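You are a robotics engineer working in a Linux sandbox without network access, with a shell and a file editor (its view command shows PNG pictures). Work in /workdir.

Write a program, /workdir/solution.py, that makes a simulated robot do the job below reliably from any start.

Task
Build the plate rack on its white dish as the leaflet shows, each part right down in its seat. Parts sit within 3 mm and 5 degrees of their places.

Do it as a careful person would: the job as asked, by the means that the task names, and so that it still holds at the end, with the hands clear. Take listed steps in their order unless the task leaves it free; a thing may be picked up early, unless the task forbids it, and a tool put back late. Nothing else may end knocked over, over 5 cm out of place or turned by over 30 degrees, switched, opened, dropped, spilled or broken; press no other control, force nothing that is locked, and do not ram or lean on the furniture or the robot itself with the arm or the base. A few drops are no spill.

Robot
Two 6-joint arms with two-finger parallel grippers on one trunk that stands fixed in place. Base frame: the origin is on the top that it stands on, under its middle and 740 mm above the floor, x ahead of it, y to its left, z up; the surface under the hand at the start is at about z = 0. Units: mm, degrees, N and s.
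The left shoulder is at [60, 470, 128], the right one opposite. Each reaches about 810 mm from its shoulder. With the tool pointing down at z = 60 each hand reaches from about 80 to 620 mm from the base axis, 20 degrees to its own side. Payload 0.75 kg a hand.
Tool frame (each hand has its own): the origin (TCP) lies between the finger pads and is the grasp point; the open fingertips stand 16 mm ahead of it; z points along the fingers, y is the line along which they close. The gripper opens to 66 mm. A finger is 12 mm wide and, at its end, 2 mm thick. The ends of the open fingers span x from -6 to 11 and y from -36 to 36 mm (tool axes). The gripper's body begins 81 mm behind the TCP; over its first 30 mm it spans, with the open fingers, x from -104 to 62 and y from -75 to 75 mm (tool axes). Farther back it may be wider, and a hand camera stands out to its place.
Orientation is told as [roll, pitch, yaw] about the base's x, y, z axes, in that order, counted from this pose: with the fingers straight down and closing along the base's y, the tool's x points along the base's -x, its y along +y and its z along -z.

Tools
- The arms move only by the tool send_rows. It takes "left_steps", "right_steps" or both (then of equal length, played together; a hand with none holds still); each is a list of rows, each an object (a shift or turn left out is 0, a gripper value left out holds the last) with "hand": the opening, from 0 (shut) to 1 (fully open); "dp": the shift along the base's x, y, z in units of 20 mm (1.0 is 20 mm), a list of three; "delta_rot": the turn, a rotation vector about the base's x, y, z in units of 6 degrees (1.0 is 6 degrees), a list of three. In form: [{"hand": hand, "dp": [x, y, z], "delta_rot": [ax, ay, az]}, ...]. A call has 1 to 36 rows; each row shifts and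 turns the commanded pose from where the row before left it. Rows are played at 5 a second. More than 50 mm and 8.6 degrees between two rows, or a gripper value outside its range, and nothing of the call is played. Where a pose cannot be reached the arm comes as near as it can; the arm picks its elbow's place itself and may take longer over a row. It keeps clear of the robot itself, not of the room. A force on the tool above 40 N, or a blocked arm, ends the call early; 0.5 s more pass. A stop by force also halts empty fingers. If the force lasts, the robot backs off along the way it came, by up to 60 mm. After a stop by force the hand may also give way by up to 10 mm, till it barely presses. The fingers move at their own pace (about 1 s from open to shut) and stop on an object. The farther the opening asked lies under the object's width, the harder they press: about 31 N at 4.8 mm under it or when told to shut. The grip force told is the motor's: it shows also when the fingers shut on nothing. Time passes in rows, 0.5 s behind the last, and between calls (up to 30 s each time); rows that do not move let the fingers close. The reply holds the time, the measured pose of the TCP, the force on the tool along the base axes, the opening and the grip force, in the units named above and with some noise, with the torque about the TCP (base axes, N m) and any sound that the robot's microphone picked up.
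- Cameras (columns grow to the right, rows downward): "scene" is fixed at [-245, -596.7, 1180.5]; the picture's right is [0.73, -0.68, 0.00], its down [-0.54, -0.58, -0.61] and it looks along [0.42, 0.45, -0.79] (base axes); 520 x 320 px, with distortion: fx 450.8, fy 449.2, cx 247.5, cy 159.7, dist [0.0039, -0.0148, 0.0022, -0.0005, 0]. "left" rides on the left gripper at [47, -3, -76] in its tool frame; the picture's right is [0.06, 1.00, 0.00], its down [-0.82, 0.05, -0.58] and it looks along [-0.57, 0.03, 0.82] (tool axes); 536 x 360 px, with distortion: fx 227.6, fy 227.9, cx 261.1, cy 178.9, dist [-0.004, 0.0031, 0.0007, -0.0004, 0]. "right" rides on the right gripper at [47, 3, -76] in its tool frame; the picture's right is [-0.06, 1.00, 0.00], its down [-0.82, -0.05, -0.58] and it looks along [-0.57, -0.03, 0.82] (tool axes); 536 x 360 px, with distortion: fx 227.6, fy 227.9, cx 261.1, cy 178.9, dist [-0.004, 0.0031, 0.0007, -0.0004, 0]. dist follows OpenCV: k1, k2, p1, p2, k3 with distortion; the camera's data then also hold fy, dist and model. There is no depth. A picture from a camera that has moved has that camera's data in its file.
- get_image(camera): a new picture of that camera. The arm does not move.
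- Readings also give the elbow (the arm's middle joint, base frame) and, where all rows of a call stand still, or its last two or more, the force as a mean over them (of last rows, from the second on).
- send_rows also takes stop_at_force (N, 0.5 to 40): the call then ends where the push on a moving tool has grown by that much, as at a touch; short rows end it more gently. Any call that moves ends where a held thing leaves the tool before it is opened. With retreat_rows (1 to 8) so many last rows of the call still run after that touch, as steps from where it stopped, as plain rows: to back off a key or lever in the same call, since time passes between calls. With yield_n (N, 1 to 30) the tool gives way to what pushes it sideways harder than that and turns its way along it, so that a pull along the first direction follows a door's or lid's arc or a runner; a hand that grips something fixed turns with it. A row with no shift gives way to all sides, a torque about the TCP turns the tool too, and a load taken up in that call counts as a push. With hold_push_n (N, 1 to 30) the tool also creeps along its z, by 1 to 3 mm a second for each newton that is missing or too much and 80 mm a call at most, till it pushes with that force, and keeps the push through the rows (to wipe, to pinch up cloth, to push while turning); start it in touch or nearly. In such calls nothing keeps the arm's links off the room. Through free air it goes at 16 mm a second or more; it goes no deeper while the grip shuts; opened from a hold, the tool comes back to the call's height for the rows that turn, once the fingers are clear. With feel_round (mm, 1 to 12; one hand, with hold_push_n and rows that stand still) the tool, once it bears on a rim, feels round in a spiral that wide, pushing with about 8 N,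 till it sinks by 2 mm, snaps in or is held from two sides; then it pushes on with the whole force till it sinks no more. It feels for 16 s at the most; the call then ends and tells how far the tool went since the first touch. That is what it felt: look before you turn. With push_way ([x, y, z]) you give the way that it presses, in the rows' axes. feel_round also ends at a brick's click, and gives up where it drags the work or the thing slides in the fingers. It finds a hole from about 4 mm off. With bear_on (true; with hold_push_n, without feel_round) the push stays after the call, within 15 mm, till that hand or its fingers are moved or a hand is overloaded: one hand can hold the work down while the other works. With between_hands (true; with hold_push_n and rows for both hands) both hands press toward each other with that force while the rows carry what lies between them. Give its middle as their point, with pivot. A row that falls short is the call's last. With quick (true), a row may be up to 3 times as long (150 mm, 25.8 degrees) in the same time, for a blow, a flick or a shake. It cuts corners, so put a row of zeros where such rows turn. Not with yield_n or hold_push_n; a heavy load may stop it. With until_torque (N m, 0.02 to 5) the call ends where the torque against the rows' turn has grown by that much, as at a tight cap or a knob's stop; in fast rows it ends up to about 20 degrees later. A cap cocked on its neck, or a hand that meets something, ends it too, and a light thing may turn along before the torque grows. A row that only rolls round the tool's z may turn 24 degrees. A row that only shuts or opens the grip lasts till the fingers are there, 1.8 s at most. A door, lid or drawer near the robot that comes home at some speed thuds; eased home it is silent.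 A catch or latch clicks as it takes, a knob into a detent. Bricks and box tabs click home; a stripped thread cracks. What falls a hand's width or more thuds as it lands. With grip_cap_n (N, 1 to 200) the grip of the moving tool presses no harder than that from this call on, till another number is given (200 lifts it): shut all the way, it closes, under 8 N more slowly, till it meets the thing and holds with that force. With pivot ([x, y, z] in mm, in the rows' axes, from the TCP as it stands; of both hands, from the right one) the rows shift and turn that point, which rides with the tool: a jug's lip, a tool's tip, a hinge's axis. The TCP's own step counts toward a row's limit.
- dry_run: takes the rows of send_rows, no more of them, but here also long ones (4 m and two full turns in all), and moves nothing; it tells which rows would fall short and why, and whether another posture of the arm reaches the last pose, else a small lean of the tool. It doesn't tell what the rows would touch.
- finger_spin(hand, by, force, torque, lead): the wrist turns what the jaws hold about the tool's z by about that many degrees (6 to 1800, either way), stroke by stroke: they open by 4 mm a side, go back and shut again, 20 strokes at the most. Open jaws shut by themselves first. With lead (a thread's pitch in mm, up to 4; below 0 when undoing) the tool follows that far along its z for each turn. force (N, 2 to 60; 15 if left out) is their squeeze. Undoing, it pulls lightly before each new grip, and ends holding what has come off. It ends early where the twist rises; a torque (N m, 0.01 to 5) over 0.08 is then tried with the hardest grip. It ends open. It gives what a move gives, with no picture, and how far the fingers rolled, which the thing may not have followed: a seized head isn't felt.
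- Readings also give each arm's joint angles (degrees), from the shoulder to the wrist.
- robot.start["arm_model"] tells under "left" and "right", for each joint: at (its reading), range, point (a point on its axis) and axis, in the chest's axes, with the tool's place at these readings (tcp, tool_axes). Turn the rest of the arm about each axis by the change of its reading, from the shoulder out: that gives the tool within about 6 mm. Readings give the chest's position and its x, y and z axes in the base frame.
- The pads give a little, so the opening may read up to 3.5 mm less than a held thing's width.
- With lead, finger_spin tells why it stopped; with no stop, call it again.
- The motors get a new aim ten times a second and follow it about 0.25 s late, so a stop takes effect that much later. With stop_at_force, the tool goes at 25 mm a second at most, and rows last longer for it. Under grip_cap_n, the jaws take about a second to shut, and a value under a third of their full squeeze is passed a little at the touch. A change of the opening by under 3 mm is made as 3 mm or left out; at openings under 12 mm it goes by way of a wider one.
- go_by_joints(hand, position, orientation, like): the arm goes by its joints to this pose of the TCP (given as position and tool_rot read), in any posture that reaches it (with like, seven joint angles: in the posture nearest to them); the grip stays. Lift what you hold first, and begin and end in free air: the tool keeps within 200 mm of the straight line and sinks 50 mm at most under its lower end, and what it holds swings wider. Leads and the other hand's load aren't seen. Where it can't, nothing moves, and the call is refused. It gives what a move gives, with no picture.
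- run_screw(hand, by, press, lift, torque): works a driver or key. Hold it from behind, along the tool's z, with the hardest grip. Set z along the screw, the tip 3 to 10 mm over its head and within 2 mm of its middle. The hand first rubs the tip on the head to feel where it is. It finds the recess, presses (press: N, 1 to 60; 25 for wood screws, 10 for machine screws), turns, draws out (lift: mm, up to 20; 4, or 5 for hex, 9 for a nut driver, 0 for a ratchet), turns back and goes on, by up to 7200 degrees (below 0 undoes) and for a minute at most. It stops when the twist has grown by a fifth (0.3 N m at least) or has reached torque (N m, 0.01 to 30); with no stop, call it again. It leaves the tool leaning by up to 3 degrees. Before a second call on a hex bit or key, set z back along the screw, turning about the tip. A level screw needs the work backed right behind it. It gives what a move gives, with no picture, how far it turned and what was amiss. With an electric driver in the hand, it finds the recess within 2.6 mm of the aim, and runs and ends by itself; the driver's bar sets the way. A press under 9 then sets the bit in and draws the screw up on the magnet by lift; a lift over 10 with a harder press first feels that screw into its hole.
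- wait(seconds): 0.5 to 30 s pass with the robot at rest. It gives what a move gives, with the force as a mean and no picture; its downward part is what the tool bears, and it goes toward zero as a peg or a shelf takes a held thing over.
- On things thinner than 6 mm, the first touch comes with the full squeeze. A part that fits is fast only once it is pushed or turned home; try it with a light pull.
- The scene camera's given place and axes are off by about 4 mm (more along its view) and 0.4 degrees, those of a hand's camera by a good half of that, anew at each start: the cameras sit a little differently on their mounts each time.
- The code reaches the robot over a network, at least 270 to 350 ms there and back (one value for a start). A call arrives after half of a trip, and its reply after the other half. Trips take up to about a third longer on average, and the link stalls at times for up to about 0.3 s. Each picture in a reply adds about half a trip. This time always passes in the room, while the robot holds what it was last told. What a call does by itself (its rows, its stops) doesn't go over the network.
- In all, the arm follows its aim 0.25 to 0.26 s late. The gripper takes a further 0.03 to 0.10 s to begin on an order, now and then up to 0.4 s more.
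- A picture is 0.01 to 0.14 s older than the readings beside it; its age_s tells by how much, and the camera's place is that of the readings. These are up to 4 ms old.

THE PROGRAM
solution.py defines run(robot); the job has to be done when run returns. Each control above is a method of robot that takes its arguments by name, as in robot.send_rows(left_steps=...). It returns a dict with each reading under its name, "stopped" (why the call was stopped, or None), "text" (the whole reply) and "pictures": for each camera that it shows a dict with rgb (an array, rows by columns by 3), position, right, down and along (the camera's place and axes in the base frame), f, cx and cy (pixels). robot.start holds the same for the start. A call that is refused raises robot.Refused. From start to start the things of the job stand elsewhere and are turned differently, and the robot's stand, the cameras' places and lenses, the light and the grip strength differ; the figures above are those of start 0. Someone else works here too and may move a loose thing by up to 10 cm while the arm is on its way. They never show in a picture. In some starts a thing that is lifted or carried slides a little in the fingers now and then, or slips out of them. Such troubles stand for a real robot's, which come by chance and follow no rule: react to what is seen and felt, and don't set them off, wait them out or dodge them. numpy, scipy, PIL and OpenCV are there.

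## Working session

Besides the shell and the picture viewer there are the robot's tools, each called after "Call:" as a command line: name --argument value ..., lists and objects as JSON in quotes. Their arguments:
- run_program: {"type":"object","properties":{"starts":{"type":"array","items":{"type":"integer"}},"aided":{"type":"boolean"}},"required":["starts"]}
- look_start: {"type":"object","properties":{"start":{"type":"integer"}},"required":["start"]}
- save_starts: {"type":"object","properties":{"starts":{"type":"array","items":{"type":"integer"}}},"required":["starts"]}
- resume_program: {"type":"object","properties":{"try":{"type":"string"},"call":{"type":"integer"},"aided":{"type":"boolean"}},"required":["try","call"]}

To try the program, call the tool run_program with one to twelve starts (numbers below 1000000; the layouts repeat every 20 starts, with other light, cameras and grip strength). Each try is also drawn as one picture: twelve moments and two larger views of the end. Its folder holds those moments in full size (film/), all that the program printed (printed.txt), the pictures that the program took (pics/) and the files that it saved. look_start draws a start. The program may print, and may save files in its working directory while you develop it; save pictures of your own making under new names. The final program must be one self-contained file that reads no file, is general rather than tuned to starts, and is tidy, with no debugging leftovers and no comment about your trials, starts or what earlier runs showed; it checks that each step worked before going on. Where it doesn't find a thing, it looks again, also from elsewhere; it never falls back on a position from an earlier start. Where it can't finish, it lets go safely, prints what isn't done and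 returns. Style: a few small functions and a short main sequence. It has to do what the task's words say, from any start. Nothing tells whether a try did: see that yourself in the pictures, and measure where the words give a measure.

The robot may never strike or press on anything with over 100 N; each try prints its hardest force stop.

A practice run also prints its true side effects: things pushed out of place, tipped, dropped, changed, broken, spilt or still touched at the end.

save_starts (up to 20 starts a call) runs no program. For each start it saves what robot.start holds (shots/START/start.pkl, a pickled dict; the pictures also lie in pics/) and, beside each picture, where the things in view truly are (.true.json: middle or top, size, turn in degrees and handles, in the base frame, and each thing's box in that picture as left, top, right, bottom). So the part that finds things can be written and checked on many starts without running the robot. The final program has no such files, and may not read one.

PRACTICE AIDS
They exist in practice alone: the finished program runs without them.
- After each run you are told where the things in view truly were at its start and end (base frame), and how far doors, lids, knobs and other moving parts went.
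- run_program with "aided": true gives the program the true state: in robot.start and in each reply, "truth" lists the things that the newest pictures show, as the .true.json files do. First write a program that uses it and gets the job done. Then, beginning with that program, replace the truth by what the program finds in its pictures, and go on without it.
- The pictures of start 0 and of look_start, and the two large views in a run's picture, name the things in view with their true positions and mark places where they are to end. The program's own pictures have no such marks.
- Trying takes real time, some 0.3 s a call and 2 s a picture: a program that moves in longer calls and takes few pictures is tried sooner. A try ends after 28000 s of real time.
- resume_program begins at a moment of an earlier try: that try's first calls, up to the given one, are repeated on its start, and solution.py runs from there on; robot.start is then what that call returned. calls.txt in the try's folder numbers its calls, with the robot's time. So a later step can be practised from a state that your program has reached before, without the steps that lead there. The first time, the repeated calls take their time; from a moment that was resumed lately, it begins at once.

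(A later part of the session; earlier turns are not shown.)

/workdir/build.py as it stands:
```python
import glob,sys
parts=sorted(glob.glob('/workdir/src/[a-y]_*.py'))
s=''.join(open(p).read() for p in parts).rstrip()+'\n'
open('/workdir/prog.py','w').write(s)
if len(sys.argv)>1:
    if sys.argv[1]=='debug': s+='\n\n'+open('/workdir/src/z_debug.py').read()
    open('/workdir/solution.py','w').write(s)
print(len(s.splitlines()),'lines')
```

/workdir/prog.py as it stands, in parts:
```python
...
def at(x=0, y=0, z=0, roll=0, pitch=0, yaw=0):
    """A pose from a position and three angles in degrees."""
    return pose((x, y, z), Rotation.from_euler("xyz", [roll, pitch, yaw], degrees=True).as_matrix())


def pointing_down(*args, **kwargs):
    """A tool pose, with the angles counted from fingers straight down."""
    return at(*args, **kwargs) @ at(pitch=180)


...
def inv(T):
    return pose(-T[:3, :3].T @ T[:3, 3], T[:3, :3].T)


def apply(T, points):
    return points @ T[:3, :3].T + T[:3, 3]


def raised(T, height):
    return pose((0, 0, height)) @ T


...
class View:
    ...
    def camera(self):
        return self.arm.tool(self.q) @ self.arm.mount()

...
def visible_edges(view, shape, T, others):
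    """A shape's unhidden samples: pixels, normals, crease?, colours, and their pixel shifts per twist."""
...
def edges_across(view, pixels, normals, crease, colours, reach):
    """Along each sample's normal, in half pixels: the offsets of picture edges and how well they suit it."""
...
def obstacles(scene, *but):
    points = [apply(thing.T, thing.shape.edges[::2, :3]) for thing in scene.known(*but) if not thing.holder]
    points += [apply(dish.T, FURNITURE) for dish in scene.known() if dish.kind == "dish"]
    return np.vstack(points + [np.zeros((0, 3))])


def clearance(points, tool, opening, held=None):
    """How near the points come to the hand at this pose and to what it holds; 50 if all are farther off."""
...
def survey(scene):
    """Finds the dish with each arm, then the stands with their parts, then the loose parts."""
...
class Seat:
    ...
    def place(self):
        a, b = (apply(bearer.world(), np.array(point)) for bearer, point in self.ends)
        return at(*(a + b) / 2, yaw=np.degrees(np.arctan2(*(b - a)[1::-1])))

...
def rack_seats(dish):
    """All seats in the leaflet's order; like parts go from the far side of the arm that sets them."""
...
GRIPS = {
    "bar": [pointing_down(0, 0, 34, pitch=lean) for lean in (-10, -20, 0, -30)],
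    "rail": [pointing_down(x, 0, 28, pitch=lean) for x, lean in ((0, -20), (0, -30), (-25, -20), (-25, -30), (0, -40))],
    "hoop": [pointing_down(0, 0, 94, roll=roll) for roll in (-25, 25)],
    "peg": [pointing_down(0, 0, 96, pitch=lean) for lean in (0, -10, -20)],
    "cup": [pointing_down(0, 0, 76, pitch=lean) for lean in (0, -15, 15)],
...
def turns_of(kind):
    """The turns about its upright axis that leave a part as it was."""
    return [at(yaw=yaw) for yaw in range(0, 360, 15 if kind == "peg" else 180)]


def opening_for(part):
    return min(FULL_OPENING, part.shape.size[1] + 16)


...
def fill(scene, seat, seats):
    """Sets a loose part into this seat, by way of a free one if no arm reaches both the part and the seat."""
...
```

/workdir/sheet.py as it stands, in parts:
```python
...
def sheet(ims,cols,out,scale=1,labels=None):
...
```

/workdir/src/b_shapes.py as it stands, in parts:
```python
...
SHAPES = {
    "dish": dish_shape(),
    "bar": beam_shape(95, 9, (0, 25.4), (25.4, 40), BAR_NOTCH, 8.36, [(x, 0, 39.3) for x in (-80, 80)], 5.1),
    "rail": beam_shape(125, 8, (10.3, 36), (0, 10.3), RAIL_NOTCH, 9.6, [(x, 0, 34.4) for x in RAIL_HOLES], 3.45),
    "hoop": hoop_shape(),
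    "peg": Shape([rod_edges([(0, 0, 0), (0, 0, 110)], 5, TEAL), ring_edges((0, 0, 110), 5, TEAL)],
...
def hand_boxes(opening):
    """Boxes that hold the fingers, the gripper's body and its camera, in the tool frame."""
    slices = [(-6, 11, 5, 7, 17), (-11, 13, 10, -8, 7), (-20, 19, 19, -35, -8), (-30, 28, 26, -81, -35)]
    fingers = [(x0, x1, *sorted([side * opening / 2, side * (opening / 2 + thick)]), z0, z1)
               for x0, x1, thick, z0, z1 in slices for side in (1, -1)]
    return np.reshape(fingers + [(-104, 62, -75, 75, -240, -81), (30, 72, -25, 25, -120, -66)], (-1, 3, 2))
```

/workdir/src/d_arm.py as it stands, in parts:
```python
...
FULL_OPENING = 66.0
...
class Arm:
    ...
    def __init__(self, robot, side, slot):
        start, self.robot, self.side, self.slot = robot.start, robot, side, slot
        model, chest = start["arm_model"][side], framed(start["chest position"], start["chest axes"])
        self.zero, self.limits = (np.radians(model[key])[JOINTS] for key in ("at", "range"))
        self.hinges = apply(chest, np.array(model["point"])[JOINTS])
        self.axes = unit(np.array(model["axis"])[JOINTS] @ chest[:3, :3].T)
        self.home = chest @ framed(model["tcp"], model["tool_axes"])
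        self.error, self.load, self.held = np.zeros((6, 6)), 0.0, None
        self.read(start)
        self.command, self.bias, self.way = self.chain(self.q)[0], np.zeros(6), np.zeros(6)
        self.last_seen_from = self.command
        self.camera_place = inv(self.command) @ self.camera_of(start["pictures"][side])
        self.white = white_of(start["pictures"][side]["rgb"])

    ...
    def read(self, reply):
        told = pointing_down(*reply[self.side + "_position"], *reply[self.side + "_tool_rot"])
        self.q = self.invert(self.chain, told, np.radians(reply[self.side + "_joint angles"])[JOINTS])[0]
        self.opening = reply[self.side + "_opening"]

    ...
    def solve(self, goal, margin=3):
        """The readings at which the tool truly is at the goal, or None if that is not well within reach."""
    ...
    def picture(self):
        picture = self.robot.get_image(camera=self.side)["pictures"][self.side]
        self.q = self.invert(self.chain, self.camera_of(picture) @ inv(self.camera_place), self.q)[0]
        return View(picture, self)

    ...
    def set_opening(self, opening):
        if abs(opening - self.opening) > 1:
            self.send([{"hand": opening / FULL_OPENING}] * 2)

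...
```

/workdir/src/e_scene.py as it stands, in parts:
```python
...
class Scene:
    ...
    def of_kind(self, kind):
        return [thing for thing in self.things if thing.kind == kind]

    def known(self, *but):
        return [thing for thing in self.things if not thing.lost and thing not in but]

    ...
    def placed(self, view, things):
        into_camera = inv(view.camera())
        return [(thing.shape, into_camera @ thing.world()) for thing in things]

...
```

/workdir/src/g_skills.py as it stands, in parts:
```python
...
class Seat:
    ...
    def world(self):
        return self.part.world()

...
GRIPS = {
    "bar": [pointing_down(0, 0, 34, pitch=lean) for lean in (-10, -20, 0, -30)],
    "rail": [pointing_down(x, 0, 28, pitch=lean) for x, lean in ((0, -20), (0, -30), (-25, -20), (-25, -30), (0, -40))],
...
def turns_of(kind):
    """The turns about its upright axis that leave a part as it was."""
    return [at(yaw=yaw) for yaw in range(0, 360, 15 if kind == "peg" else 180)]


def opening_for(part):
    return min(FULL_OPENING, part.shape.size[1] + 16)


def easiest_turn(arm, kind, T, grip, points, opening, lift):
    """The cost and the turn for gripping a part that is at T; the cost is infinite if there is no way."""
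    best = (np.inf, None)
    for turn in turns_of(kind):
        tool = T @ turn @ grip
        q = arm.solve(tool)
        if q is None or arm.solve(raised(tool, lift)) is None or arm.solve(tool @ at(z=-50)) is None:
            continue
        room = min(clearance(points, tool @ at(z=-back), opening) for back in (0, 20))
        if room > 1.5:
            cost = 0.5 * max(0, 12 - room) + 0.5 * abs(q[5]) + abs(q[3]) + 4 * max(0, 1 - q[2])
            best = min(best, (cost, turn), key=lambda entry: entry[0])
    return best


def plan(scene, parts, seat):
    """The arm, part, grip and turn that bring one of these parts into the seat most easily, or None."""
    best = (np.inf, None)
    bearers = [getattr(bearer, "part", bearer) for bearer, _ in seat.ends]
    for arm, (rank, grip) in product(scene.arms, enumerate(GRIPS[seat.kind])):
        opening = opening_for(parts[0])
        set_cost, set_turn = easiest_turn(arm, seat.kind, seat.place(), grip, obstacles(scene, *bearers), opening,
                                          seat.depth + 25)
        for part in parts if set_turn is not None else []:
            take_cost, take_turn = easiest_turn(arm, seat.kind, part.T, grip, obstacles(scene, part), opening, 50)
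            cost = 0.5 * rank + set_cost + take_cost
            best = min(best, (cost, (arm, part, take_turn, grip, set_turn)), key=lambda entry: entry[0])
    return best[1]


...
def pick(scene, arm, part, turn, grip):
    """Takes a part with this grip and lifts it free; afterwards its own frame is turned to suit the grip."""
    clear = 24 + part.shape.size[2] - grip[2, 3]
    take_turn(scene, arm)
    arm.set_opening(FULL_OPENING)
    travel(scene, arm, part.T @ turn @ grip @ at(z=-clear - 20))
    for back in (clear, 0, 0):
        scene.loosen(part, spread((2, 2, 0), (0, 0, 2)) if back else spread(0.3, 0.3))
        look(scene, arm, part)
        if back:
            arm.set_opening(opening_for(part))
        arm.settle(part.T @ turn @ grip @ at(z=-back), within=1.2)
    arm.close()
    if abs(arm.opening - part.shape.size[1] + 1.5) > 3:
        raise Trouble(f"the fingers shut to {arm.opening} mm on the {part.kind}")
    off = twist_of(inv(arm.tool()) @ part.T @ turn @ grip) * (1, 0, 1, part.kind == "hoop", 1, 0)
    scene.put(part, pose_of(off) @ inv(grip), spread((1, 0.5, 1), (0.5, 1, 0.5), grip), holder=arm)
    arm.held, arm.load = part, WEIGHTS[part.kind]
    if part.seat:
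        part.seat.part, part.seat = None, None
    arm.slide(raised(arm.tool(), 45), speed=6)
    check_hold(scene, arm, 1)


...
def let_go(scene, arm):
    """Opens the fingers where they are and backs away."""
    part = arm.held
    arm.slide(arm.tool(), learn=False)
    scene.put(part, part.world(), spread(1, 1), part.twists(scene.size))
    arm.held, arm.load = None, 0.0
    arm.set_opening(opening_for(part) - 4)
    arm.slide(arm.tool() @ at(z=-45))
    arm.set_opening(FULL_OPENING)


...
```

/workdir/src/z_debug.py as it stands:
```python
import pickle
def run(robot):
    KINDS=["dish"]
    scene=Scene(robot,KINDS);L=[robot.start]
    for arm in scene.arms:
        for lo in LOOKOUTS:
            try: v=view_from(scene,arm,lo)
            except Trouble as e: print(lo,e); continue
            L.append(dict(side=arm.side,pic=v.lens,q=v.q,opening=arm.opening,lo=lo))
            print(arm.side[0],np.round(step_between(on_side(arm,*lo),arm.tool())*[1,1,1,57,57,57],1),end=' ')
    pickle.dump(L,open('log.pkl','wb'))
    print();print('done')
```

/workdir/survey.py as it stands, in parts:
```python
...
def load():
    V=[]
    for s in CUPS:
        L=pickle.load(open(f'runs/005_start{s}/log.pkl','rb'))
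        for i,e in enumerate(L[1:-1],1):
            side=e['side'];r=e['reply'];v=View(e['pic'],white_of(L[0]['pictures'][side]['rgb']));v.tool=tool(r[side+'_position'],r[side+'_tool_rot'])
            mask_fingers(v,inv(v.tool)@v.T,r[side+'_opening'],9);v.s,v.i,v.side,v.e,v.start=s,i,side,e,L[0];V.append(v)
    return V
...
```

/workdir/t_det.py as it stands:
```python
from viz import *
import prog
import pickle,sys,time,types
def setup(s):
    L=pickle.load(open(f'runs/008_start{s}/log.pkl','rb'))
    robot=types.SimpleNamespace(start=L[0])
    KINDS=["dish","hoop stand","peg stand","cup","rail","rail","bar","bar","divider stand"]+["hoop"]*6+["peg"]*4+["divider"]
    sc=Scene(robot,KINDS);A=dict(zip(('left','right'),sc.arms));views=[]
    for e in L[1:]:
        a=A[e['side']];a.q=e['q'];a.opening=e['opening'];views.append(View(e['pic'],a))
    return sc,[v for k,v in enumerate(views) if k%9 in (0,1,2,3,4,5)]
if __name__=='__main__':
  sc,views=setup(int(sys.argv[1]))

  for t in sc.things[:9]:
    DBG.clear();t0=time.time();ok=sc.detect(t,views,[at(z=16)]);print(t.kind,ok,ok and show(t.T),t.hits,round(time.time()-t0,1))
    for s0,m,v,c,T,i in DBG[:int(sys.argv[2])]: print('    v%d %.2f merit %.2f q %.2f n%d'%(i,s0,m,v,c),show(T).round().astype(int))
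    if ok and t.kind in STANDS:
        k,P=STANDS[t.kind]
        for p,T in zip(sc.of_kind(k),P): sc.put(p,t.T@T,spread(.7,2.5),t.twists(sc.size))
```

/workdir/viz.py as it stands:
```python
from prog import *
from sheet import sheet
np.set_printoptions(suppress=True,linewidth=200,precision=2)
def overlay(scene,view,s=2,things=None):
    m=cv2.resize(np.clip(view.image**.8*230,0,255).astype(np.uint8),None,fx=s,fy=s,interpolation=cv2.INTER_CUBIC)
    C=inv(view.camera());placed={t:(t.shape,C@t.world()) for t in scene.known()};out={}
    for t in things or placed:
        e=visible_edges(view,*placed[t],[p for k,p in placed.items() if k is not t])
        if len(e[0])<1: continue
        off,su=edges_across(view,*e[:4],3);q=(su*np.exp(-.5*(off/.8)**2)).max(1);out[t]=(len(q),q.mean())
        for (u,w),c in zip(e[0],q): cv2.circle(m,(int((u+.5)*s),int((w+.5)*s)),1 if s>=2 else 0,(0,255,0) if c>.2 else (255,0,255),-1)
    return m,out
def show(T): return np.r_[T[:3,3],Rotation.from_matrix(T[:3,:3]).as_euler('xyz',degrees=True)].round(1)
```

```bash
cd /workdir && export OMP_NUM_THREADS=1 && cat > t5.py <<'E'
from t_det import *
import json
def truth(s):
    d={}
    import glob
    for f in glob.glob(f'shots/{s}/pics/*.true.json'):
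        j=json.load(open(f))
        for t in (j if isinstance(j,list) else j.get('things',j)):
            d[(t['name'],tuple(t['centre']))]=t
    return list(d.values())
if __name__=='__main__':
  for s in map(int,sys.argv[1:]):
    sc,views=setup(s);it=iter(views);prog.view_from=lambda *a: next(it)
    t0=time.time();survey(sc);print('start',s,round(time.time()-t0))
    for t in sc.things: print('  ',t.kind,'LOST' if t.lost else show(t.T),t.hits,np.sqrt(np.diag(sc.cov)[t.slot])[:3].round(1))
    pickle.dump(sc,open(f'v/sc{s}.pkl','wb'))
    ims=[overlay(sc,v,1)[0] for v in views];sheet(ims,3,f'v/sv{s}.png',1,None)
E
cat sheet.py; ls shots/3/pics; head -c 600 shots/3/pics/*scene.true.json; python build.py; (python t5.py 7 > v/o1.txt 2>&1 & python t5.py 12 > v/o2.txt 2>&1; wait); cat v/o1.txt v/o2.txt
```

```text
import pickle,cv2,numpy as np,sys
def sheet(ims,cols,out,scale=1,labels=None):
    o=[]
    for i,m in enumerate(ims):
        m=np.ascontiguousarray(m[:,:,::-1])
        if scale!=1: m=cv2.resize(m,None,fx=scale,fy=scale,interpolation=cv2.INTER_CUBIC if scale>1 else cv2.INTER_AREA)
        if labels: cv2.putText(m,str(labels[i]),(5,16),0,.5,(0,255,255),1)
        o.append(m)
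    H=max(m.shape[0] for m in o);W=max(m.shape[1] for m in o)
    o=[np.pad(m,((0,H-m.shape[0]),(0,W-m.shape[1]),(0,0))) for m in o]
    while len(o)%cols: o.append(o[0]*0)
    cv2.imwrite(out,np.vstack([np.hstack(o[i:i+cols]) for i in range(0,len(o),cols)]))
000_left.json
000_left.png
000_left.true.json
000_right.json
000_right.png
000_right.true.json
000_scene.json
000_scene.png
000_scene.true.json
{"time_s": 0.0, "things": [{"name": "cross bar", "centre": [421.0, 314.0, 36.0], "size": [190.0, 18.0, 40.0], "yaw": -90.0, "tilt": 0, "foot_top_z": [16.0, 56.0], "box": [212, 101, 239, 133]}, {"name": "cross bar", "centre": [476.0, 314.0, 36.0], "size": [190.0, 18.0, 40.0], "yaw": -90.0, "tilt": 0, "foot_top_z": [16.0, 56.0], "box": [222, 96, 249, 127]}, {"name": "long rail", "centre": [446.0, -1.0, 34.0], "size": [250.0, 16.0, 36.0], "yaw": -90.0, "tilt": 0, "foot_top_z": [16.0, 52.0], "box": [253, 137, 294, 182]}, {"name": "long rail", "centre": [492.0, -1.0, 34.0], "size": [250.0, 16.0, 361138 lines
start 7 76
   dish [298.   -6.5  15.8   0.    0.   -0.1] 12 [3.8 4.1 0.2]
   hoop stand [285.7 309.2  16.1  -0.   -0.   -0.2] 7 [4.6 4.1 0.2]
   peg stand [ 444.8 -319.2   16.     0.     0.   -90.5] 7 [4.7 4.5 0.2]
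   cup [ 364.9 -327.5   16.9    0.2    0.    92.6] 5 [4.3 4.6 0.7]
   rail [441.4  -8.2  16.2   0.3  -0.1  89.7] 10 [4.7 3.8 0.7]
   rail [487.8  -8.   16.4  -0.7  -0.2  89.7] 10 [4.9 3.8 0.8]
   bar [417.3 308.4  17.3   0.1  -0.4  89.8] 6 [4.6 4.6 0.7]
   bar [453.6 240.   17.5   0.    0.4 -90.2] 7 [4.7 4.3 0.8]
   divider stand [ 288.2 -373.3   16.1    0.     0.    89.5] 5 [4.1 4.8 0.2]
   hoop [285.  219.2  20.   -0.3  -0.4   0.2] 2 [4.2 4.1 0.3]
   hoop [285.2 255.   20.7  -0.1   0.1  -0.3] 2 [4.4 4.1 0.3]
   hoop [285.8 291.1  20.8  -0.4   0.5  -0.4] 2 [4.5 4.1 0.3]
   hoop [286.5 327.5  19.1   1.2   0.2  -0.4] 3 [4.7 4.1 0.3]
   hoop [285.9 363.6  19.9   0.5   0.5  -0.3] 3 [4.9 4.1 0.3]
   hoop [285.8 399.2  20.1  -0.4   0.2  -0.3] 3 [5.1 4.1 0.3]
   peg [ 445.4 -247.    20.     0.2   -0.1  -90.5] 5 [4.7 4.2 0.3]
   peg [ 445.2 -295.1   19.9    0.1   -0.1  -90.5] 3 [4.7 4.4 0.3]
   peg [ 444.7 -343.3   20.     0.1   -0.1  -90.5] 3 [4.7 4.7 0.3]
   peg [ 444.2 -391.4   20.     0.    -0.   -90.5] 3 [4.7 4.9 0.3]
   divider [ 288.3 -373.3   16.4    3.4    0.1   89.5] 5 [4.2 4.8 0.3]
start 12 70
   dish [300.7   4.   15.9   0.   -0.    0.3] 12 [3.8 4.1 0.2]
   hoop stand [285.1 319.3  15.9  -0.    0.    0.4] 7 [4.6 4.1 0.2]
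   peg stand [ 450.1 -307.5   16.     0.     0.   -89.8] 6 [4.7 4.6 0.2]
   cup [ 194.3 -284.4   17.2    0.1   -0.2 -177.2] 3 [4.5 3.9 0.9]
   rail [ 491.1 -100.6   17.2    0.3   -0.1  -87.1] 9 [4.9 3.9 0.8]
   rail [443.7   4.2  17.6  -0.1  -0.2  90.2] 10 [4.7 3.8 0.7]
   bar [416.4 320.   17.1  -0.1  -0.1 -89.6] 7 [4.6 4.6 0.8]
   bar [ 498.1  388.8   16.6    0.6   -0.  -114.4] 5 [4.2 5.6 1. ]
   divider stand [ 294.  -363.4   16.1    0.     0.    90.1] 5 [4.1 4.8 0.2]
   hoop [285.6 229.   20.5   1.6   1.1   1. ] 4 [4.2 4.1 0.3]
   hoop [285.5 265.2  19.7   0.5   0.6   0. ] 4 [4.4 4.1 0.3]
   hoop [285.8 301.2  19.7   0.2   0.2   0. ] 4 [4.5 4.1 0.3]
   hoop [284.8 337.5  20.3  -0.1   1.    0.1] 3 [4.7 4.1 0.3]
   hoop [284.9 373.3  19.8  -0.6   0.6   0.1] 3 [4.9 4.1 0.3]
   hoop [284.  410.   19.9  -0.7  -0.2   0.5] 3 [5.  4.1 0.3]
   peg [ 449.8 -235.2   20.     0.2   -0.3  -89.8] 3 [4.7 4.3 0.3]
   peg [ 450.1 -283.4   20.     0.2   -0.2  -89.8] 3 [4.7 4.5 0.3]
   peg [ 450.4 -331.5   20.     0.3   -0.1  -89.8] 3 [4.7 4.7 0.3]
   peg [ 450.2 -379.6   20.     0.1    0.   -89.8] 4 [4.7 4.9 0.3]
   divider [ 294.2 -363.3   16.4    3.1    0.1   90.2] 4 [4.1 4.8 0.3]
```

```bash
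cd /workdir && export OMP_NUM_THREADS=1 && cat > t6.py <<'E'
from viz import *
import pickle,sys,time,prog
def mv(scene,seat,way):
    arm,part,tt,grip,st=way
    q1=arm.solve(part.T@tt@grip);q2=arm.solve(seat.place()@st@grip)
    print('  ',seat.kind,arm.side,'from',show(part.T@tt@grip).round(),'to',show(seat.place()@st@grip).round(),np.degrees(q1).round(),np.degrees(q2).round(),
      'room %.0f %.0f'%(clearance(obstacles(scene,part),part.T@tt@grip,opening_for(part)),clearance(obstacles(scene,part,*[getattr(b,'part',b) for b,_ in seat.ends]),seat.place()@st@grip,opening_for(part))))
    if part.seat: part.seat.part=None
    part.T=seat.place();seat.part,part.seat=part,seat
prog.move_part=mv
for s in sys.argv[1:]:
    sc=pickle.load(open(f'v/sc{s}.pkl','rb'));seats=rack_seats(sc.things[0])
    for seat in seats:
        t=time.time();fill(sc,seat,seats);print('     t',round(time.time()-t,1))
E
python t6.py 7 | grep -v '^     t 0'
```

```text
Traceback (most recent call last):
  File "/workdir/t6.py", line 14, in <module>
    t=time.time();fill(sc,seat,seats);print('     t',round(time.time()-t,1))
                  ~~~~^^^^^^^^^^^^^^^
  File "/workdir/prog.py", line 1123, in fill
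    raise Trouble(f"no arm can bring a {seat.kind} to its seat")
prog.Trouble: no arm can bring a bar to its seat
```

```bash
cd /workdir && export OMP_NUM_THREADS=1 && cat > t7.py <<'E'
from viz import *
import pickle,sys,time,prog
sc=pickle.load(open(f'v/sc7.pkl','rb'));seats=rack_seats(sc.things[0]);seat=seats[0]
arm=sc.arms[0]
for name,T,pts in [('seat',seat.place(),obstacles(sc,sc.things[0]))]+[('part',p.T,obstacles(sc,p)) for p in sc.of_kind('bar')]:
  for g in GRIPS['bar']:
    for turn in turns_of('bar'):
        tool=T@turn@g;q=arm.solve(tool)
        print(name,show(tool),None if q is None else np.degrees(q).round(),arm.solve(raised(tool,50)) is not None,arm.solve(tool@at(z=-50)) is not None,clearance(pts,tool,34))
print(np.degrees(arm.limits))
E
python t7.py
```

```text
seat [ 297.9  -67.5   53.8 -180.    10.   179.9] [ 71.  52.  41. -15.  82.  72.] True True 19.459940667644748
seat [297.9 -67.5  53.8 180.   10.   -0.1] None False False 19.4620254132188
seat [ 297.9  -67.5   53.8 -180.    20.   179.9] [ 74.  49.  49. -25.  75.  78.] True True 18.81167863698828
seat [297.9 -67.5  53.8 180.   20.   -0.1] None False False 18.811889384564715
seat [ 297.9  -67.5   53.8 -180.     0.   179.9] [68. 59. 27. -6. 92. 68.] False False 20.99602638668695
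seat [297.9 -67.5  53.8 180.    0.   -0.1] None False False 20.997123011222946
seat [ 297.9  -67.5   53.8 -180.    30.   179.9] [ 77.  47.  55. -36.  71.  86.] True True 17.80426902022904
seat [297.9 -67.5  53.8 180.   30.   -0.1] None False False 17.804319553374906
part [417.4 308.2  51.3 179.9  10.4 -90.3] [ 31.  17. 102. -16.  64. 126.] True True 0.0
part [ 417.4  308.2   51.3 -179.9    9.6   89.8] [ 21.  12. 110.   6.  53. -74.] True True 0.0
part [417.4 308.2  51.3 179.9  20.4 -90.3] [ 35.  21.  99. -23.  71. 132.] True True 0.0
part [ 417.4  308.2   51.3 -179.9   19.6   89.8] [ 16.  12. 113.  19.  51. -87.] True True 0.0
part [417.4 308.2  51.3 179.9   0.4 -90.2] [ 26.  14. 106.  -6.  58. 117.] True True 0.415325354748461
part [ 417.4  308.2   51.3 -179.9   -0.4   89.8] [ 26.  14. 106.  -6.  57. -63.] True True 0.415325354748461
part [417.4 308.2  51.3 179.8  30.4 -90.3] [ 38.  25.  95. -30.  78. 137.] True True 0.0
part [ 417.4  308.2   51.3 -179.8   29.6   89.8] [  11.   12.  115.   32.   51. -101.] True True 0.0
part [453.6 239.8  51.5 180.    9.6  89.8] [ 28.  22.  94.   5.  57. -66.] True True 0.33606978917478614
part [ 453.6  239.8   51.5 -180.    10.4  -90.2] [ 36.  28.  84. -15.  72. 129.] True True 0.0
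part [453.6 239.8  51.5 180.   19.6  89.8] [ 24.  21.  99.  17.  52. -77.] True True 0.0
part [ 453.6  239.8   51.5 -180.    20.4  -90.2] [ 39.  33.  78. -22.  80. 133.] True True 0.0
part [453.6 239.8  51.5 180.   -0.4  89.8] [ 32.  25.  90.  -6.  64. -57.] True True 0.4775359121647966
part [ 453.6  239.8   51.5 -180.     0.4  -90.2] [ 32.  25.  89.  -6.  64. 123.] True True 0.47753591216485347
part [453.6 239.8  51.5 180.   29.6  89.8] [ 20.  20. 103.  31.  50. -91.] True True 0.0
part [ 453.6  239.8   51.5 -180.    30.4  -90.2] [ 42.  38.  73. -28.  89. 136.] True True 0.0
[[-175.  175.]
 [-104.   70.]
 [   2.  178.]
 [-175.  175.]
 [-105.  126.]
 [-175.  175.]]
```

```bash
cd /workdir && export OMP_NUM_THREADS=1 && python - <<'E'
import re
p='src/b_shapes.py';s=open(p).read()
s=s.replace('''    slices = [(-6, 11, 5, 7, 17), (-11, 13, 10, -8, 7), (-20, 19, 19, -35, -8), (-30, 28, 26, -81, -35)]
''','''    slices = [(-6, 11, 4, 11, 17), (-7, 11, 6, 5, 11), (-9, 12, 8, -1, 5), (-11, 13, 10, -8, -1),
              (-15, 16, 14, -20, -8), (-20, 19, 19, -35, -20), (-30, 28, 26, -81, -35)]
''')
open(p,'w').write(s)
p='src/g_skills.py';s=open(p).read()
s=s.replace('''def opening_for(part):
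    return min(FULL_OPENING, part.shape.size[1] + 16)


def easiest_turn(arm, kind, T, grip, points, opening, lift):''','''def roomiest(points, tool, kind):
    """The most room that the fingers can have round a part and among these points, and the opening for it."""
    width = SHAPES[kind].size[1]
    return max((min((opening - width) / 2, *(clearance(points, tool @ at(z=-back), opening) for back in (0, 20))),
                opening) for opening in np.minimum(width + np.array([16, 12, 8]), FULL_OPENING))


def easiest_turn(arm, kind, T, grip, points, lift):''')
s=s.replace('''        room = min(clearance(points, tool @ at(z=-back), opening) for back in (0, 20))
        if room > 1.5:
            cost = 0.5 * max(0, 12 - room) +''','''        room = roomiest(points, tool, kind)[0]
        if room > 1.5:
            cost = 0.7 * (8 - room) +''')
s=s.replace('''        opening = opening_for(parts[0])
        set_cost, set_turn = easiest_turn(arm, seat.kind, seat.place(), grip, obstacles(scene, *bearers), opening,
                                          seat.depth + 25)''','''        set_cost, set_turn = easiest_turn(arm, seat.kind, seat.place(), grip, obstacles(scene, *bearers),
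                                          seat.depth + 25)''')
s=s.replace("obstacles(scene, part), opening, 50)","obstacles(scene, part), 50)")
s=s.replace("arm.set_opening(opening_for(part))\n","arm.set_opening(roomiest(obstacles(scene, part), part.T @ turn @ grip, part.kind)[1])\n")
s=s.replace("arm.set_opening(opening_for(part) - 4)","arm.set_opening(roomiest(obstacles(scene, part), arm.tool(), part.kind)[1])")
s=s.replace('''"bar": [pointing_down(0, 0, 34, pitch=lean) for lean in (-10, -20, 0, -30)],''','''"bar": [pointing_down(x, 0, 34, pitch=lean) for x in (0, -20, 20) for lean in (-10, -20, -30)],''')
open(p,'w').write(s)
s=open('t6.py').read()
s=re.sub(r"'room %.0f.*\n","'room',np.round(roomiest(obstacles(scene,part),part.T@tt@grip,part.kind)),np.round(roomiest(obstacles(scene,part,*[getattr(b,'part',b) for b,_ in seat.ends]),seat.place()@st@grip,part.kind)))\n",s)
open('t6.py','w').write(s)
E
python build.py; python t6.py 7 | grep -v '^     t 0'
```

```text
1141 lines
   bar left from [454. 240.  52. 180.  10.  90.] to [ 298.  -68.   54. -180.   10.  180.] [ 28.  22.  94.   5.  57. -66.] [ 71.  52.  41. -15.  82.  72.] room [ 2. 26.] [ 8. 34.]
     t 2.0
   bar left from [ 417.  308.   51. -180.   10.   90.] to [ 298.  133.   54. -180.   10.  180.] [ 21.  12. 110.   6.  53. -74.] [ 61.  15. 106. -16.  52.  67.] room [ 8. 34.] [ 8. 34.]
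   rail left from [ 442.   -8.   44. -180.   20.   90.] to [252.  33.  63. 180.  20.  90.] [ 49.  48.  52.  10.  64. -45.] [ 64.  18. 101.   8.  42. -33.] room [ 6. 28.] [ 8. 32.]
     t 1.0
   rail left from [488.  17.  44. 179.  20.  90.] to [344.  58.  63. 180.  20.  90.] [ 44.  52.  44.  10.  68. -49.] [ 52.  23.  92.  11.  47. -46.] room [ 8. 32.] [ 8. 32.]
   hoop left from [ 286.  400.  114. -155.   -0.  180.] to [ 298.  -42.  143. -155.    0.  180.] [ -2. -19. 136.  22.  65. -14.] [63. 27. 71.  8. 58. 59.] room [ 8. 21.] [ 8. 21.]
   hoop left from [ 287.  363.  114. -156.   -0.  180.] to [ 298.  -12.  143. -155.    0.  180.] [  8. -19. 136.  22.  61.  -4.] [61. 22. 80.  9. 55. 56.] room [ 8. 21.] [ 8. 21.]
   hoop left from [ 287.  326.  113. -156.   -0.  180.] to [ 298.   18.  143. -155.    0.  180.] [ 17. -18. 135.  21.  57.   5.] [59. 17. 87. 10. 53. 53.] room [ 8. 21.] [ 8. 21.]
   hoop left from [ 287.  292.  115. -155.   -0.  180.] to [ 298.   48.  143. -155.    0.  180.] [ 24. -15. 133.  23.  54.   9.] [57. 12. 94. 12. 52. 49.] room [ 8. 21.] [ 8. 21.]
   hoop left from [ 285.  255.  115. -155.   -0.  180.] to [ 298.   78.  143. -155.    0.  180.] [ 32. -13. 130.  22.  50.  17.] [ 54.   8. 100.  13.  51.  46.] room [ 8. 21.] [ 8. 21.]
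   hoop left from [ 284.  220.  114. -155.    0. -180.] to [ 298.  108.  143. -155.    0.  180.] [ 38. -10. 127.  21.  47.  24.] [ 51.   4. 106.  14.  50.  42.] room [ 8. 21.] [ 8. 21.]
   peg right from [ 445. -247.  116. -180.    0. -150.] to [ 218.  -67.  131.  180.    0. -120.] [30. 20. 84.  2. 74. -1.] [67. 17. 86.  2. 76.  7.] room [ 8. 25.] [ 8. 25.]
   peg left from [218. -67. 131. 180.  10. 105.] to [ 378.  132.  131. -180.   10.  135.] [75. 36. 57. -5. 76.  1.] [49. 15. 90. -6. 63.  4.] room [ 8. 25.] [ 8. 25.]
     t 17.4
   peg right from [ 445. -343.  116. -180.    0. -166.] to [ 218.  -67.  131.  180.    0. -120.] [18. 13. 95.  2. 71.  2.] [67. 17. 86.  2. 76.  7.] room [ 8. 25.] [ 8. 25.]
   peg left from [218. -67. 131. 180.  10. 105.] to [218. 133. 131. 180.  10. 105.] [75. 36. 57. -5. 76.  1.] [ 66.  -1. 111.  -3.  58. -10.] room [ 8. 25.] [ 8. 25.]
     t 16.2
   peg right from [ 444. -391.  116. -180.    0. -166.] to [ 378.  -68.  131. -180.    0. -135.] [12. 10. 98.  2. 70. -4.] [51. 34. 58.  2. 86.  5.] room [ 8. 25.] [ 8. 25.]
     t 4.6
   peg right from [ 445. -295.  116. -180.    0. -150.] to [ 218.  -67.  131.  180.    0. -120.] [24. 16. 90.  2. 72. -7.] [67. 17. 86.  2. 76.  7.] room [ 8. 25.] [ 8. 25.]
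     t 4.4
   cup right from [ 365. -327.   93.  180.   -0.  -87.] to [ 298. -140.   96. -180.    0.  180.] [ 25.   3. 113.   2.  63. -69.] [53. 14. 97.  2. 67. 52.] room [ 5. 66.] [ 5. 66.]
   divider right from [ 294. -373.  114.  177.   -0.  -90.] to [ 298. -140.  121. -180.    0.  -90.] [ 21. -12. 126.   3.  68. -70.] [ 53.  13.  94.   2.  72. -38.] room [ 8. 20.] [ 8. 20.]
```

```bash
cd /workdir && export OMP_NUM_THREADS=1 && cat > src/z_debug.py <<'E'
import pickle, traceback, time, os, sys, json
np.set_printoptions(suppress=True, linewidth=220, precision=1)
class Rec:
    def __init__(s, robot): s.r = robot; s.start = robot.start; s.n = 0; s.log = []; s.truth = robot.start.get('truth'); s.clock = 0
    def __getattr__(s, name):
        f = getattr(s.r, name)
        def g(**kw):
            out = f(**kw); s.n += 1
            o = {k: v for k, v in out.items() if k not in ('pictures', 'text')}
            o['pictures'] = {c: {k: v for k, v in p.items() if k != 'rgb'} for c, p in out.get('pictures', {}).items()}
            if out.get('stopped') or 'sound' in out.get('text', '') or 'heard' in out.get('text', ''): LOG('!!', out.get('stopped'), [l for l in out['text'].splitlines() if 'sound' in l or 'heard' in l])
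            s.log.append((name, kw, o)); s.clock = out.get('clock', s.clock)
            if name == 'get_image': s.truth = out.get('truth')
            else: s.last = out
            return out
        return g
    def __getstate__(s): return {}
    def __setstate__(s, d): pass
REC = None; LF = None
def LOG(*a):
    print('%4d %5.0f' % (REC.n, REC.clock), *a, file=LF, flush=True)
def show(T): return np.r_[T[:3, 3], Rotation.from_matrix(T[:3, :3]).as_euler('xyz', degrees=True)].round(1)
def overlay(scene, view, s=2):
    m = cv2.resize(np.clip(view.image ** .8 * 230, 0, 255).astype(np.uint8), None, fx=s, fy=s, interpolation=cv2.INTER_CUBIC)
    C = inv(view.camera()); placed = {t: (t.shape, C @ t.world()) for t in scene.known()}; out = {}
    for t in placed:
        e = visible_edges(view, *placed[t], [p for k, p in placed.items() if k is not t])
        if len(e[0]) < 1: continue
        off, su = edges_across(view, *e[:4], 3); q = (su * np.exp(-.5 * (off / .8) ** 2)).max(1); out[t] = (len(q), q.mean())
        for (u, w), c in zip(e[0], q): cv2.circle(m, (int((u + .5) * s), int((w + .5) * s)), 1, (0, 255, 0) if c > .2 else (255, 0, 255), -1)
    return m, out
NAMES = dict(bar='cross bar', rail='long rail', hoop='plate hoop', peg='glass peg', cup='cutlery cup', divider='cup divider')
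def true_of(scene, t):
    tr = REC.truth
    if not tr or t.kind not in NAMES: return ''
    tr = tr['things'] if isinstance(tr, dict) else tr
    dish = scene.things[0].T; D = at(305.3, 0, 16) @ inv(dish) @ at(yaw=0); c = apply(D @ t.world(), t.shape.size * (0, 0, .5))
    c0 = [x for x in tr if x['name'] == NAMES[t.kind]]
    if not c0: return ''
    x = min(c0, key=lambda x: np.linalg.norm(c - x['centre']))
    return 'true %s yaw %s tilt %s err %s' % (np.array(x['centre']), x['yaw'], x['tilt'], (c - x['centre']).round(1))
_look = look
def look(scene, arm, *needed):
    pic = arm.picture; box = []
    arm.picture = lambda: (box.append(pic()), box[0])[1]
    try: return _look(scene, arm, *needed)
    finally:
        del arm.picture
        if box:
            m, out = overlay(scene, box[0]); cv2.putText(m, str(REC.n), (8, 30), 0, 1, (255, 255, 0), 2)
            cv2.imwrite('ov_%04d.jpg' % REC.n, m[:, :, ::-1], [1, 88])
            LOG('look', arm.side[0], show(arm.tool()), 'op', arm.opening, ' '.join('%s%s:%d/%.2f' % (t.kind[:3], '' if t.matched else '?', *v) for t, v in out.items() if v[0] > 40 or t in needed))
            for t in needed:
                LOG('    ', t.kind, 'held' if t.holder else '', show(t.T), 'dish:', show(inv(scene.things[0].T) @ t.world()), true_of(scene, t))
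def logged(name):
    f = globals()[name]
    def g(*a, **k):
        LOG('>', name)
        try: return f(*a, **k)
        except Trouble as e: LOG('TROUBLE in', name, e); raise
    globals()[name] = g
for _n in ('pick', 'insert', 'let_go', 'confirm'): logged(_n)
_fill = fill
def fill(scene, seat, seats):
    pickle.dump((scene, seats, seats.index(seat)), open('snap_%04d.pkl' % REC.n, 'wb'))
    LOG('=== fill', seats.index(seat), seat.kind)
    return _fill(scene, seat, seats)
_run = run
RESUME = None
def run(robot):
    global REC, LF
    REC = Rec(robot); LF = open('log.txt', 'w'); t0 = time.process_time()
    try:
        _run(REC)
    except Exception as e:
        LOG(traceback.format_exc()); print('EXC', REC.n, repr(e))
    finally:
        pickle.dump(REC.log, open('rec.pkl', 'wb')); print('calls', REC.n, 'clock', REC.clock, 'cpu', round(time.process_time() - t0))
E
sed -i 's/range(0, 360, 15 if kind == "peg" else 180)/range(0, 360, 30 if kind == "peg" else 180)/' src/g_skills.py
python build.py debug
```

```text
1221 lines
```

Call:
run_program --starts '[3,7]' --aided true

```text
start 3: the program ran to its end; ended at 64 s after 26 calls; force stops 0; side effects: none; picture: runs/009_start3/film.png
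truly, at the start (base frame, mm): cross bar middle [421.0, 314.0, 36.0], turned -90.0 degrees; cross bar middle [476.0, 314.0, 36.0], turned -90.0 degrees; long rail middle [446.0, -1.0, 34.0], turned -90.0 degrees; long rail middle [492.0, -1.0, 34.0], turned -90.0 degrees; plate hoop middle [291.0, 404.0, 69.0], turned -90.0 degrees; plate hoop middle [291.0, 368.0, 69.0], turned -90.0 degrees; plate hoop middle [291.0, 332.0, 69.0], turned -90.0 degrees; plate hoop middle [291.0, 296.0, 69.0], turned -90.0 degrees; plate hoop middle [291.0, 260.0, 69.0], turned -90.0 degrees; plate hoop middle [291.0, 224.0, 69.0], turned -90.0 degrees; glass peg middle [451.0, -239.0, 75.0], turned -90.0 degrees; glass peg middle [451.0, -287.0, 75.0], turned -90.0 degrees; glass peg middle [451.0, -335.0, 75.0], turned -90.0 degrees; glass peg middle [451.0, -383.0, 75.0], turned -90.0 degrees; cutlery cup middle [259.0, -250.0, 59.0], turned 112.0 degrees; cup divider middle [299.0, -366.0, 66.0], turned -90.0 degrees
truly, at the end (base frame, mm): cross bar middle [421.0, 314.0, 36.0], turned -90.0 degrees; cross bar middle [476.0, 314.0, 36.0], turned -90.0 degrees; long rail middle [446.0, -1.0, 34.0], turned -90.0 degrees; long rail middle [492.0, -1.0, 34.0], turned -90.0 degrees; plate hoop middle [291.0, 404.0, 69.0], turned -90.0 degrees; plate hoop middle [291.0, 368.0, 69.0], turned -90.0 degrees; plate hoop middle [291.0, 332.0, 69.0], turned -90.0 degrees; plate hoop middle [291.0, 296.0, 69.0], turned -90.0 degrees; plate hoop middle [291.0, 260.0, 69.0], turned -90.0 degrees; plate hoop middle [291.0, 224.0, 69.0], turned -90.0 degrees; glass peg middle [451.0, -383.0, 75.0], turned -90.0 degrees; cutlery cup middle [259.0, -250.0, 59.0], turned 112.0 degrees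; cup divider middle [299.0, -366.0, 66.0], turned -90.0 degrees; coupling nut middle [251.0, -694.0, 31.0], turned -90.0 degrees; trap body middle [341.0, -759.0, 54.0], turned 90.0 degrees
EXC 26 PicklingError("Can't pickle <class '<run_path>.Scene'>: import of module '<run_path>' failed")
calls 26 clock 63.6 cpu 91

start 7: the program ran to its end; ended at 66 s after 26 calls; force stops 0; side effects: none; picture: runs/009_start7/film.png
truly, at the start (base frame, mm): cross bar middle [421.0, 314.0, 36.0], turned -90.0 degrees; cross bar middle [457.0, 246.0, 36.0], turned 90.0 degrees; long rail middle [446.0, -1.0, 34.0], turned -90.0 degrees; long rail middle [492.0, -1.0, 34.0], turned -90.0 degrees; plate hoop middle [291.0, 404.0, 69.0], turned -90.0 degrees; plate hoop middle [291.0, 368.0, 69.0], turned -90.0 degrees; plate hoop middle [291.0, 332.0, 69.0], turned -90.0 degrees; plate hoop middle [291.0, 296.0, 69.0], turned -90.0 degrees; plate hoop middle [291.0, 260.0, 69.0], turned -90.0 degrees; plate hoop middle [291.0, 224.0, 69.0], turned -90.0 degrees; glass peg middle [451.0, -239.0, 75.0], turned -90.0 degrees; glass peg middle [451.0, -287.0, 75.0], turned -90.0 degrees; glass peg middle [451.0, -335.0, 75.0], turned -90.0 degrees; glass peg middle [451.0, -383.0, 75.0], turned -90.0 degrees; cutlery cup middle [372.0, -320.0, 59.0], turned 3.0 degrees; cup divider middle [299.0, -366.0, 66.0], turned -90.0 degrees
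truly, at the end (base frame, mm): cross bar middle [421.0, 314.0, 36.0], turned -90.0 degrees; cross bar middle [457.0, 246.0, 36.0], turned 90.0 degrees; long rail middle [446.0, -1.0, 34.0], turned -90.0 degrees; long rail middle [492.0, -1.0, 34.0], turned -90.0 degrees; plate hoop middle [291.0, 404.0, 69.0], turned -90.0 degrees; plate hoop middle [291.0, 368.0, 69.0], turned -90.0 degrees; plate hoop middle [291.0, 332.0, 69.0], turned -90.0 degrees; plate hoop middle [291.0, 296.0, 69.0], turned -90.0 degrees; plate hoop middle [291.0, 260.0, 69.0], turned -90.0 degrees; plate hoop middle [291.0, 224.0, 69.0], turned -90.0 degrees; glass peg middle [451.0, -239.0, 75.0], turned -90.0 degrees; glass peg middle [451.0, -335.0, 75.0], turned -90.0 degrees; glass peg middle [451.0, -383.0, 75.0], turned -90.0 degrees; cutlery cup middle [372.0, -320.0, 59.0], turned 3.0 degrees; cup divider middle [299.0, -366.0, 66.0], turned -90.0 degrees; coupling nut middle [251.0, -694.0, 31.0], turned -90.0 degrees
EXC 26 PicklingError("Can't pickle <class '<run_path>.Scene'>: import of module '<run_path>' failed")
calls 26 clock 64.9 cpu 96
```

```bash
cd /workdir && export OMP_NUM_THREADS=1 && python - <<'E'
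p='src/z_debug.py';s=open(p).read()
s=s.replace('''    def __getstate__(s): return {}
    def __setstate__(s, d): pass
''','''    def __reduce__(s): return (dict, ())
import types
_m = types.ModuleType('prog'); sys.modules['prog'] = _m
for _c in (Scene, Thing, Arm, Shape, Seat, View): _c.__module__ = 'prog'; setattr(_m, _c.__name__, _c)
''')
open(p,'w').write(s)
E
python build.py debug
```

```text
1223 lines
```

Call:
run_program --starts '[3,7]' --aided true

```text
start 3: the program ran to its end; ended at 202 s after 104 calls; force stops 0; side effects: none; picture: runs/010_start3/film.png
truly, at the start (base frame, mm): cross bar middle [421.0, 314.0, 36.0], turned -90.0 degrees; cross bar middle [476.0, 314.0, 36.0], turned -90.0 degrees; long rail middle [446.0, -1.0, 34.0], turned -90.0 degrees; long rail middle [492.0, -1.0, 34.0], turned -90.0 degrees; plate hoop middle [291.0, 404.0, 69.0], turned -90.0 degrees; plate hoop middle [291.0, 368.0, 69.0], turned -90.0 degrees; plate hoop middle [291.0, 332.0, 69.0], turned -90.0 degrees; plate hoop middle [291.0, 296.0, 69.0], turned -90.0 degrees; plate hoop middle [291.0, 260.0, 69.0], turned -90.0 degrees; plate hoop middle [291.0, 224.0, 69.0], turned -90.0 degrees; glass peg middle [451.0, -239.0, 75.0], turned -90.0 degrees; glass peg middle [451.0, -287.0, 75.0], turned -90.0 degrees; glass peg middle [451.0, -335.0, 75.0], turned -90.0 degrees; glass peg middle [451.0, -383.0, 75.0], turned -90.0 degrees; cutlery cup middle [259.0, -250.0, 59.0], turned 112.0 degrees; cup divider middle [299.0, -366.0, 66.0], turned -90.0 degrees
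truly, at the end (base frame, mm): cross bar middle [421.0, 314.0, 36.0], turned -90.0 degrees; cross bar middle [306.0, -61.0, 42.0], turned 0.0 degrees; long rail middle [446.0, -1.0, 34.0], turned -90.0 degrees; long rail middle [492.0, -1.0, 34.0], turned -90.0 degrees; plate hoop middle [291.0, 404.0, 69.0], turned -90.0 degrees; plate hoop middle [291.0, 368.0, 69.0], turned -90.0 degrees; plate hoop middle [291.0, 332.0, 69.0], turned -90.0 degrees; plate hoop middle [291.0, 296.0, 69.0], turned -90.0 degrees; plate hoop middle [291.0, 260.0, 69.0], turned -90.0 degrees; plate hoop middle [291.0, 224.0, 69.0], turned -90.0 degrees; glass peg middle [451.0, -239.0, 75.0], turned -90.0 degrees; glass peg middle [451.0, -287.0, 75.0], turned -90.0 degrees; glass peg middle [451.0, -335.0, 75.0], turned -90.0 degrees; glass peg middle [451.0, -383.0, 75.0], turned -90.0 degrees; cutlery cup middle [259.0, -250.0, 59.0], turned 112.0 degrees; cup divider middle [299.0, -366.0, 66.0], turned -90.0 degrees
EXC 104 Trouble('the bar is 3.3 mm beside and 1.7 mm above its seat')
calls 104 clock 201.5 cpu 89

start 7: the program ran to its end; ended at 251 s after 147 calls; force stops 0; side effects: pr bearer1 is still touched; picture: runs/010_start7/film.png
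truly, at the start (base frame, mm): cross bar middle [421.0, 314.0, 36.0], turned -90.0 degrees; cross bar middle [457.0, 246.0, 36.0], turned 90.0 degrees; long rail middle [446.0, -1.0, 34.0], turned -90.0 degrees; long rail middle [492.0, -1.0, 34.0], turned -90.0 degrees; plate hoop middle [291.0, 404.0, 69.0], turned -90.0 degrees; plate hoop middle [291.0, 368.0, 69.0], turned -90.0 degrees; plate hoop middle [291.0, 332.0, 69.0], turned -90.0 degrees; plate hoop middle [291.0, 296.0, 69.0], turned -90.0 degrees; plate hoop middle [291.0, 260.0, 69.0], turned -90.0 degrees; plate hoop middle [291.0, 224.0, 69.0], turned -90.0 degrees; glass peg middle [451.0, -239.0, 75.0], turned -90.0 degrees; glass peg middle [451.0, -287.0, 75.0], turned -90.0 degrees; glass peg middle [451.0, -335.0, 75.0], turned -90.0 degrees; glass peg middle [451.0, -383.0, 75.0], turned -90.0 degrees; cutlery cup middle [372.0, -320.0, 59.0], turned 3.0 degrees; cup divider middle [299.0, -366.0, 66.0], turned -90.0 degrees
truly, at the end (base frame, mm): cross bar middle [421.0, 314.0, 36.0], turned -90.0 degrees; cross bar middle [303.0, -63.0, 63.0], turned -180.0 degrees; long rail middle [446.0, -1.0, 34.0], turned -90.0 degrees; long rail middle [492.0, -1.0, 34.0], turned -90.0 degrees; plate hoop middle [291.0, 368.0, 69.0], turned -90.0 degrees; plate hoop middle [291.0, 332.0, 69.0], turned -90.0 degrees; plate hoop middle [291.0, 296.0, 69.0], turned -90.0 degrees; plate hoop middle [291.0, 260.0, 69.0], turned -90.0 degrees; plate hoop middle [291.0, 224.0, 69.0], turned -90.0 degrees; glass peg middle [451.0, -239.0, 75.0], turned -90.0 degrees; glass peg middle [451.0, -287.0, 75.0], turned -90.0 degrees; glass peg middle [451.0, -335.0, 75.0], turned -90.0 degrees; glass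 peg middle [451.0, -383.0, 75.0], turned -90.0 degrees; cutlery cup middle [372.0, -320.0, 59.0], turned 3.0 degrees; cup divider middle [299.0, -366.0, 66.0], turned -90.0 degrees; rack dish middle [306.0, -1.0, 24.0], turned -90.0 degrees
EXC 147 Trouble('the bar does not go into its seat')
calls 147 clock 250.3 cpu 93
```

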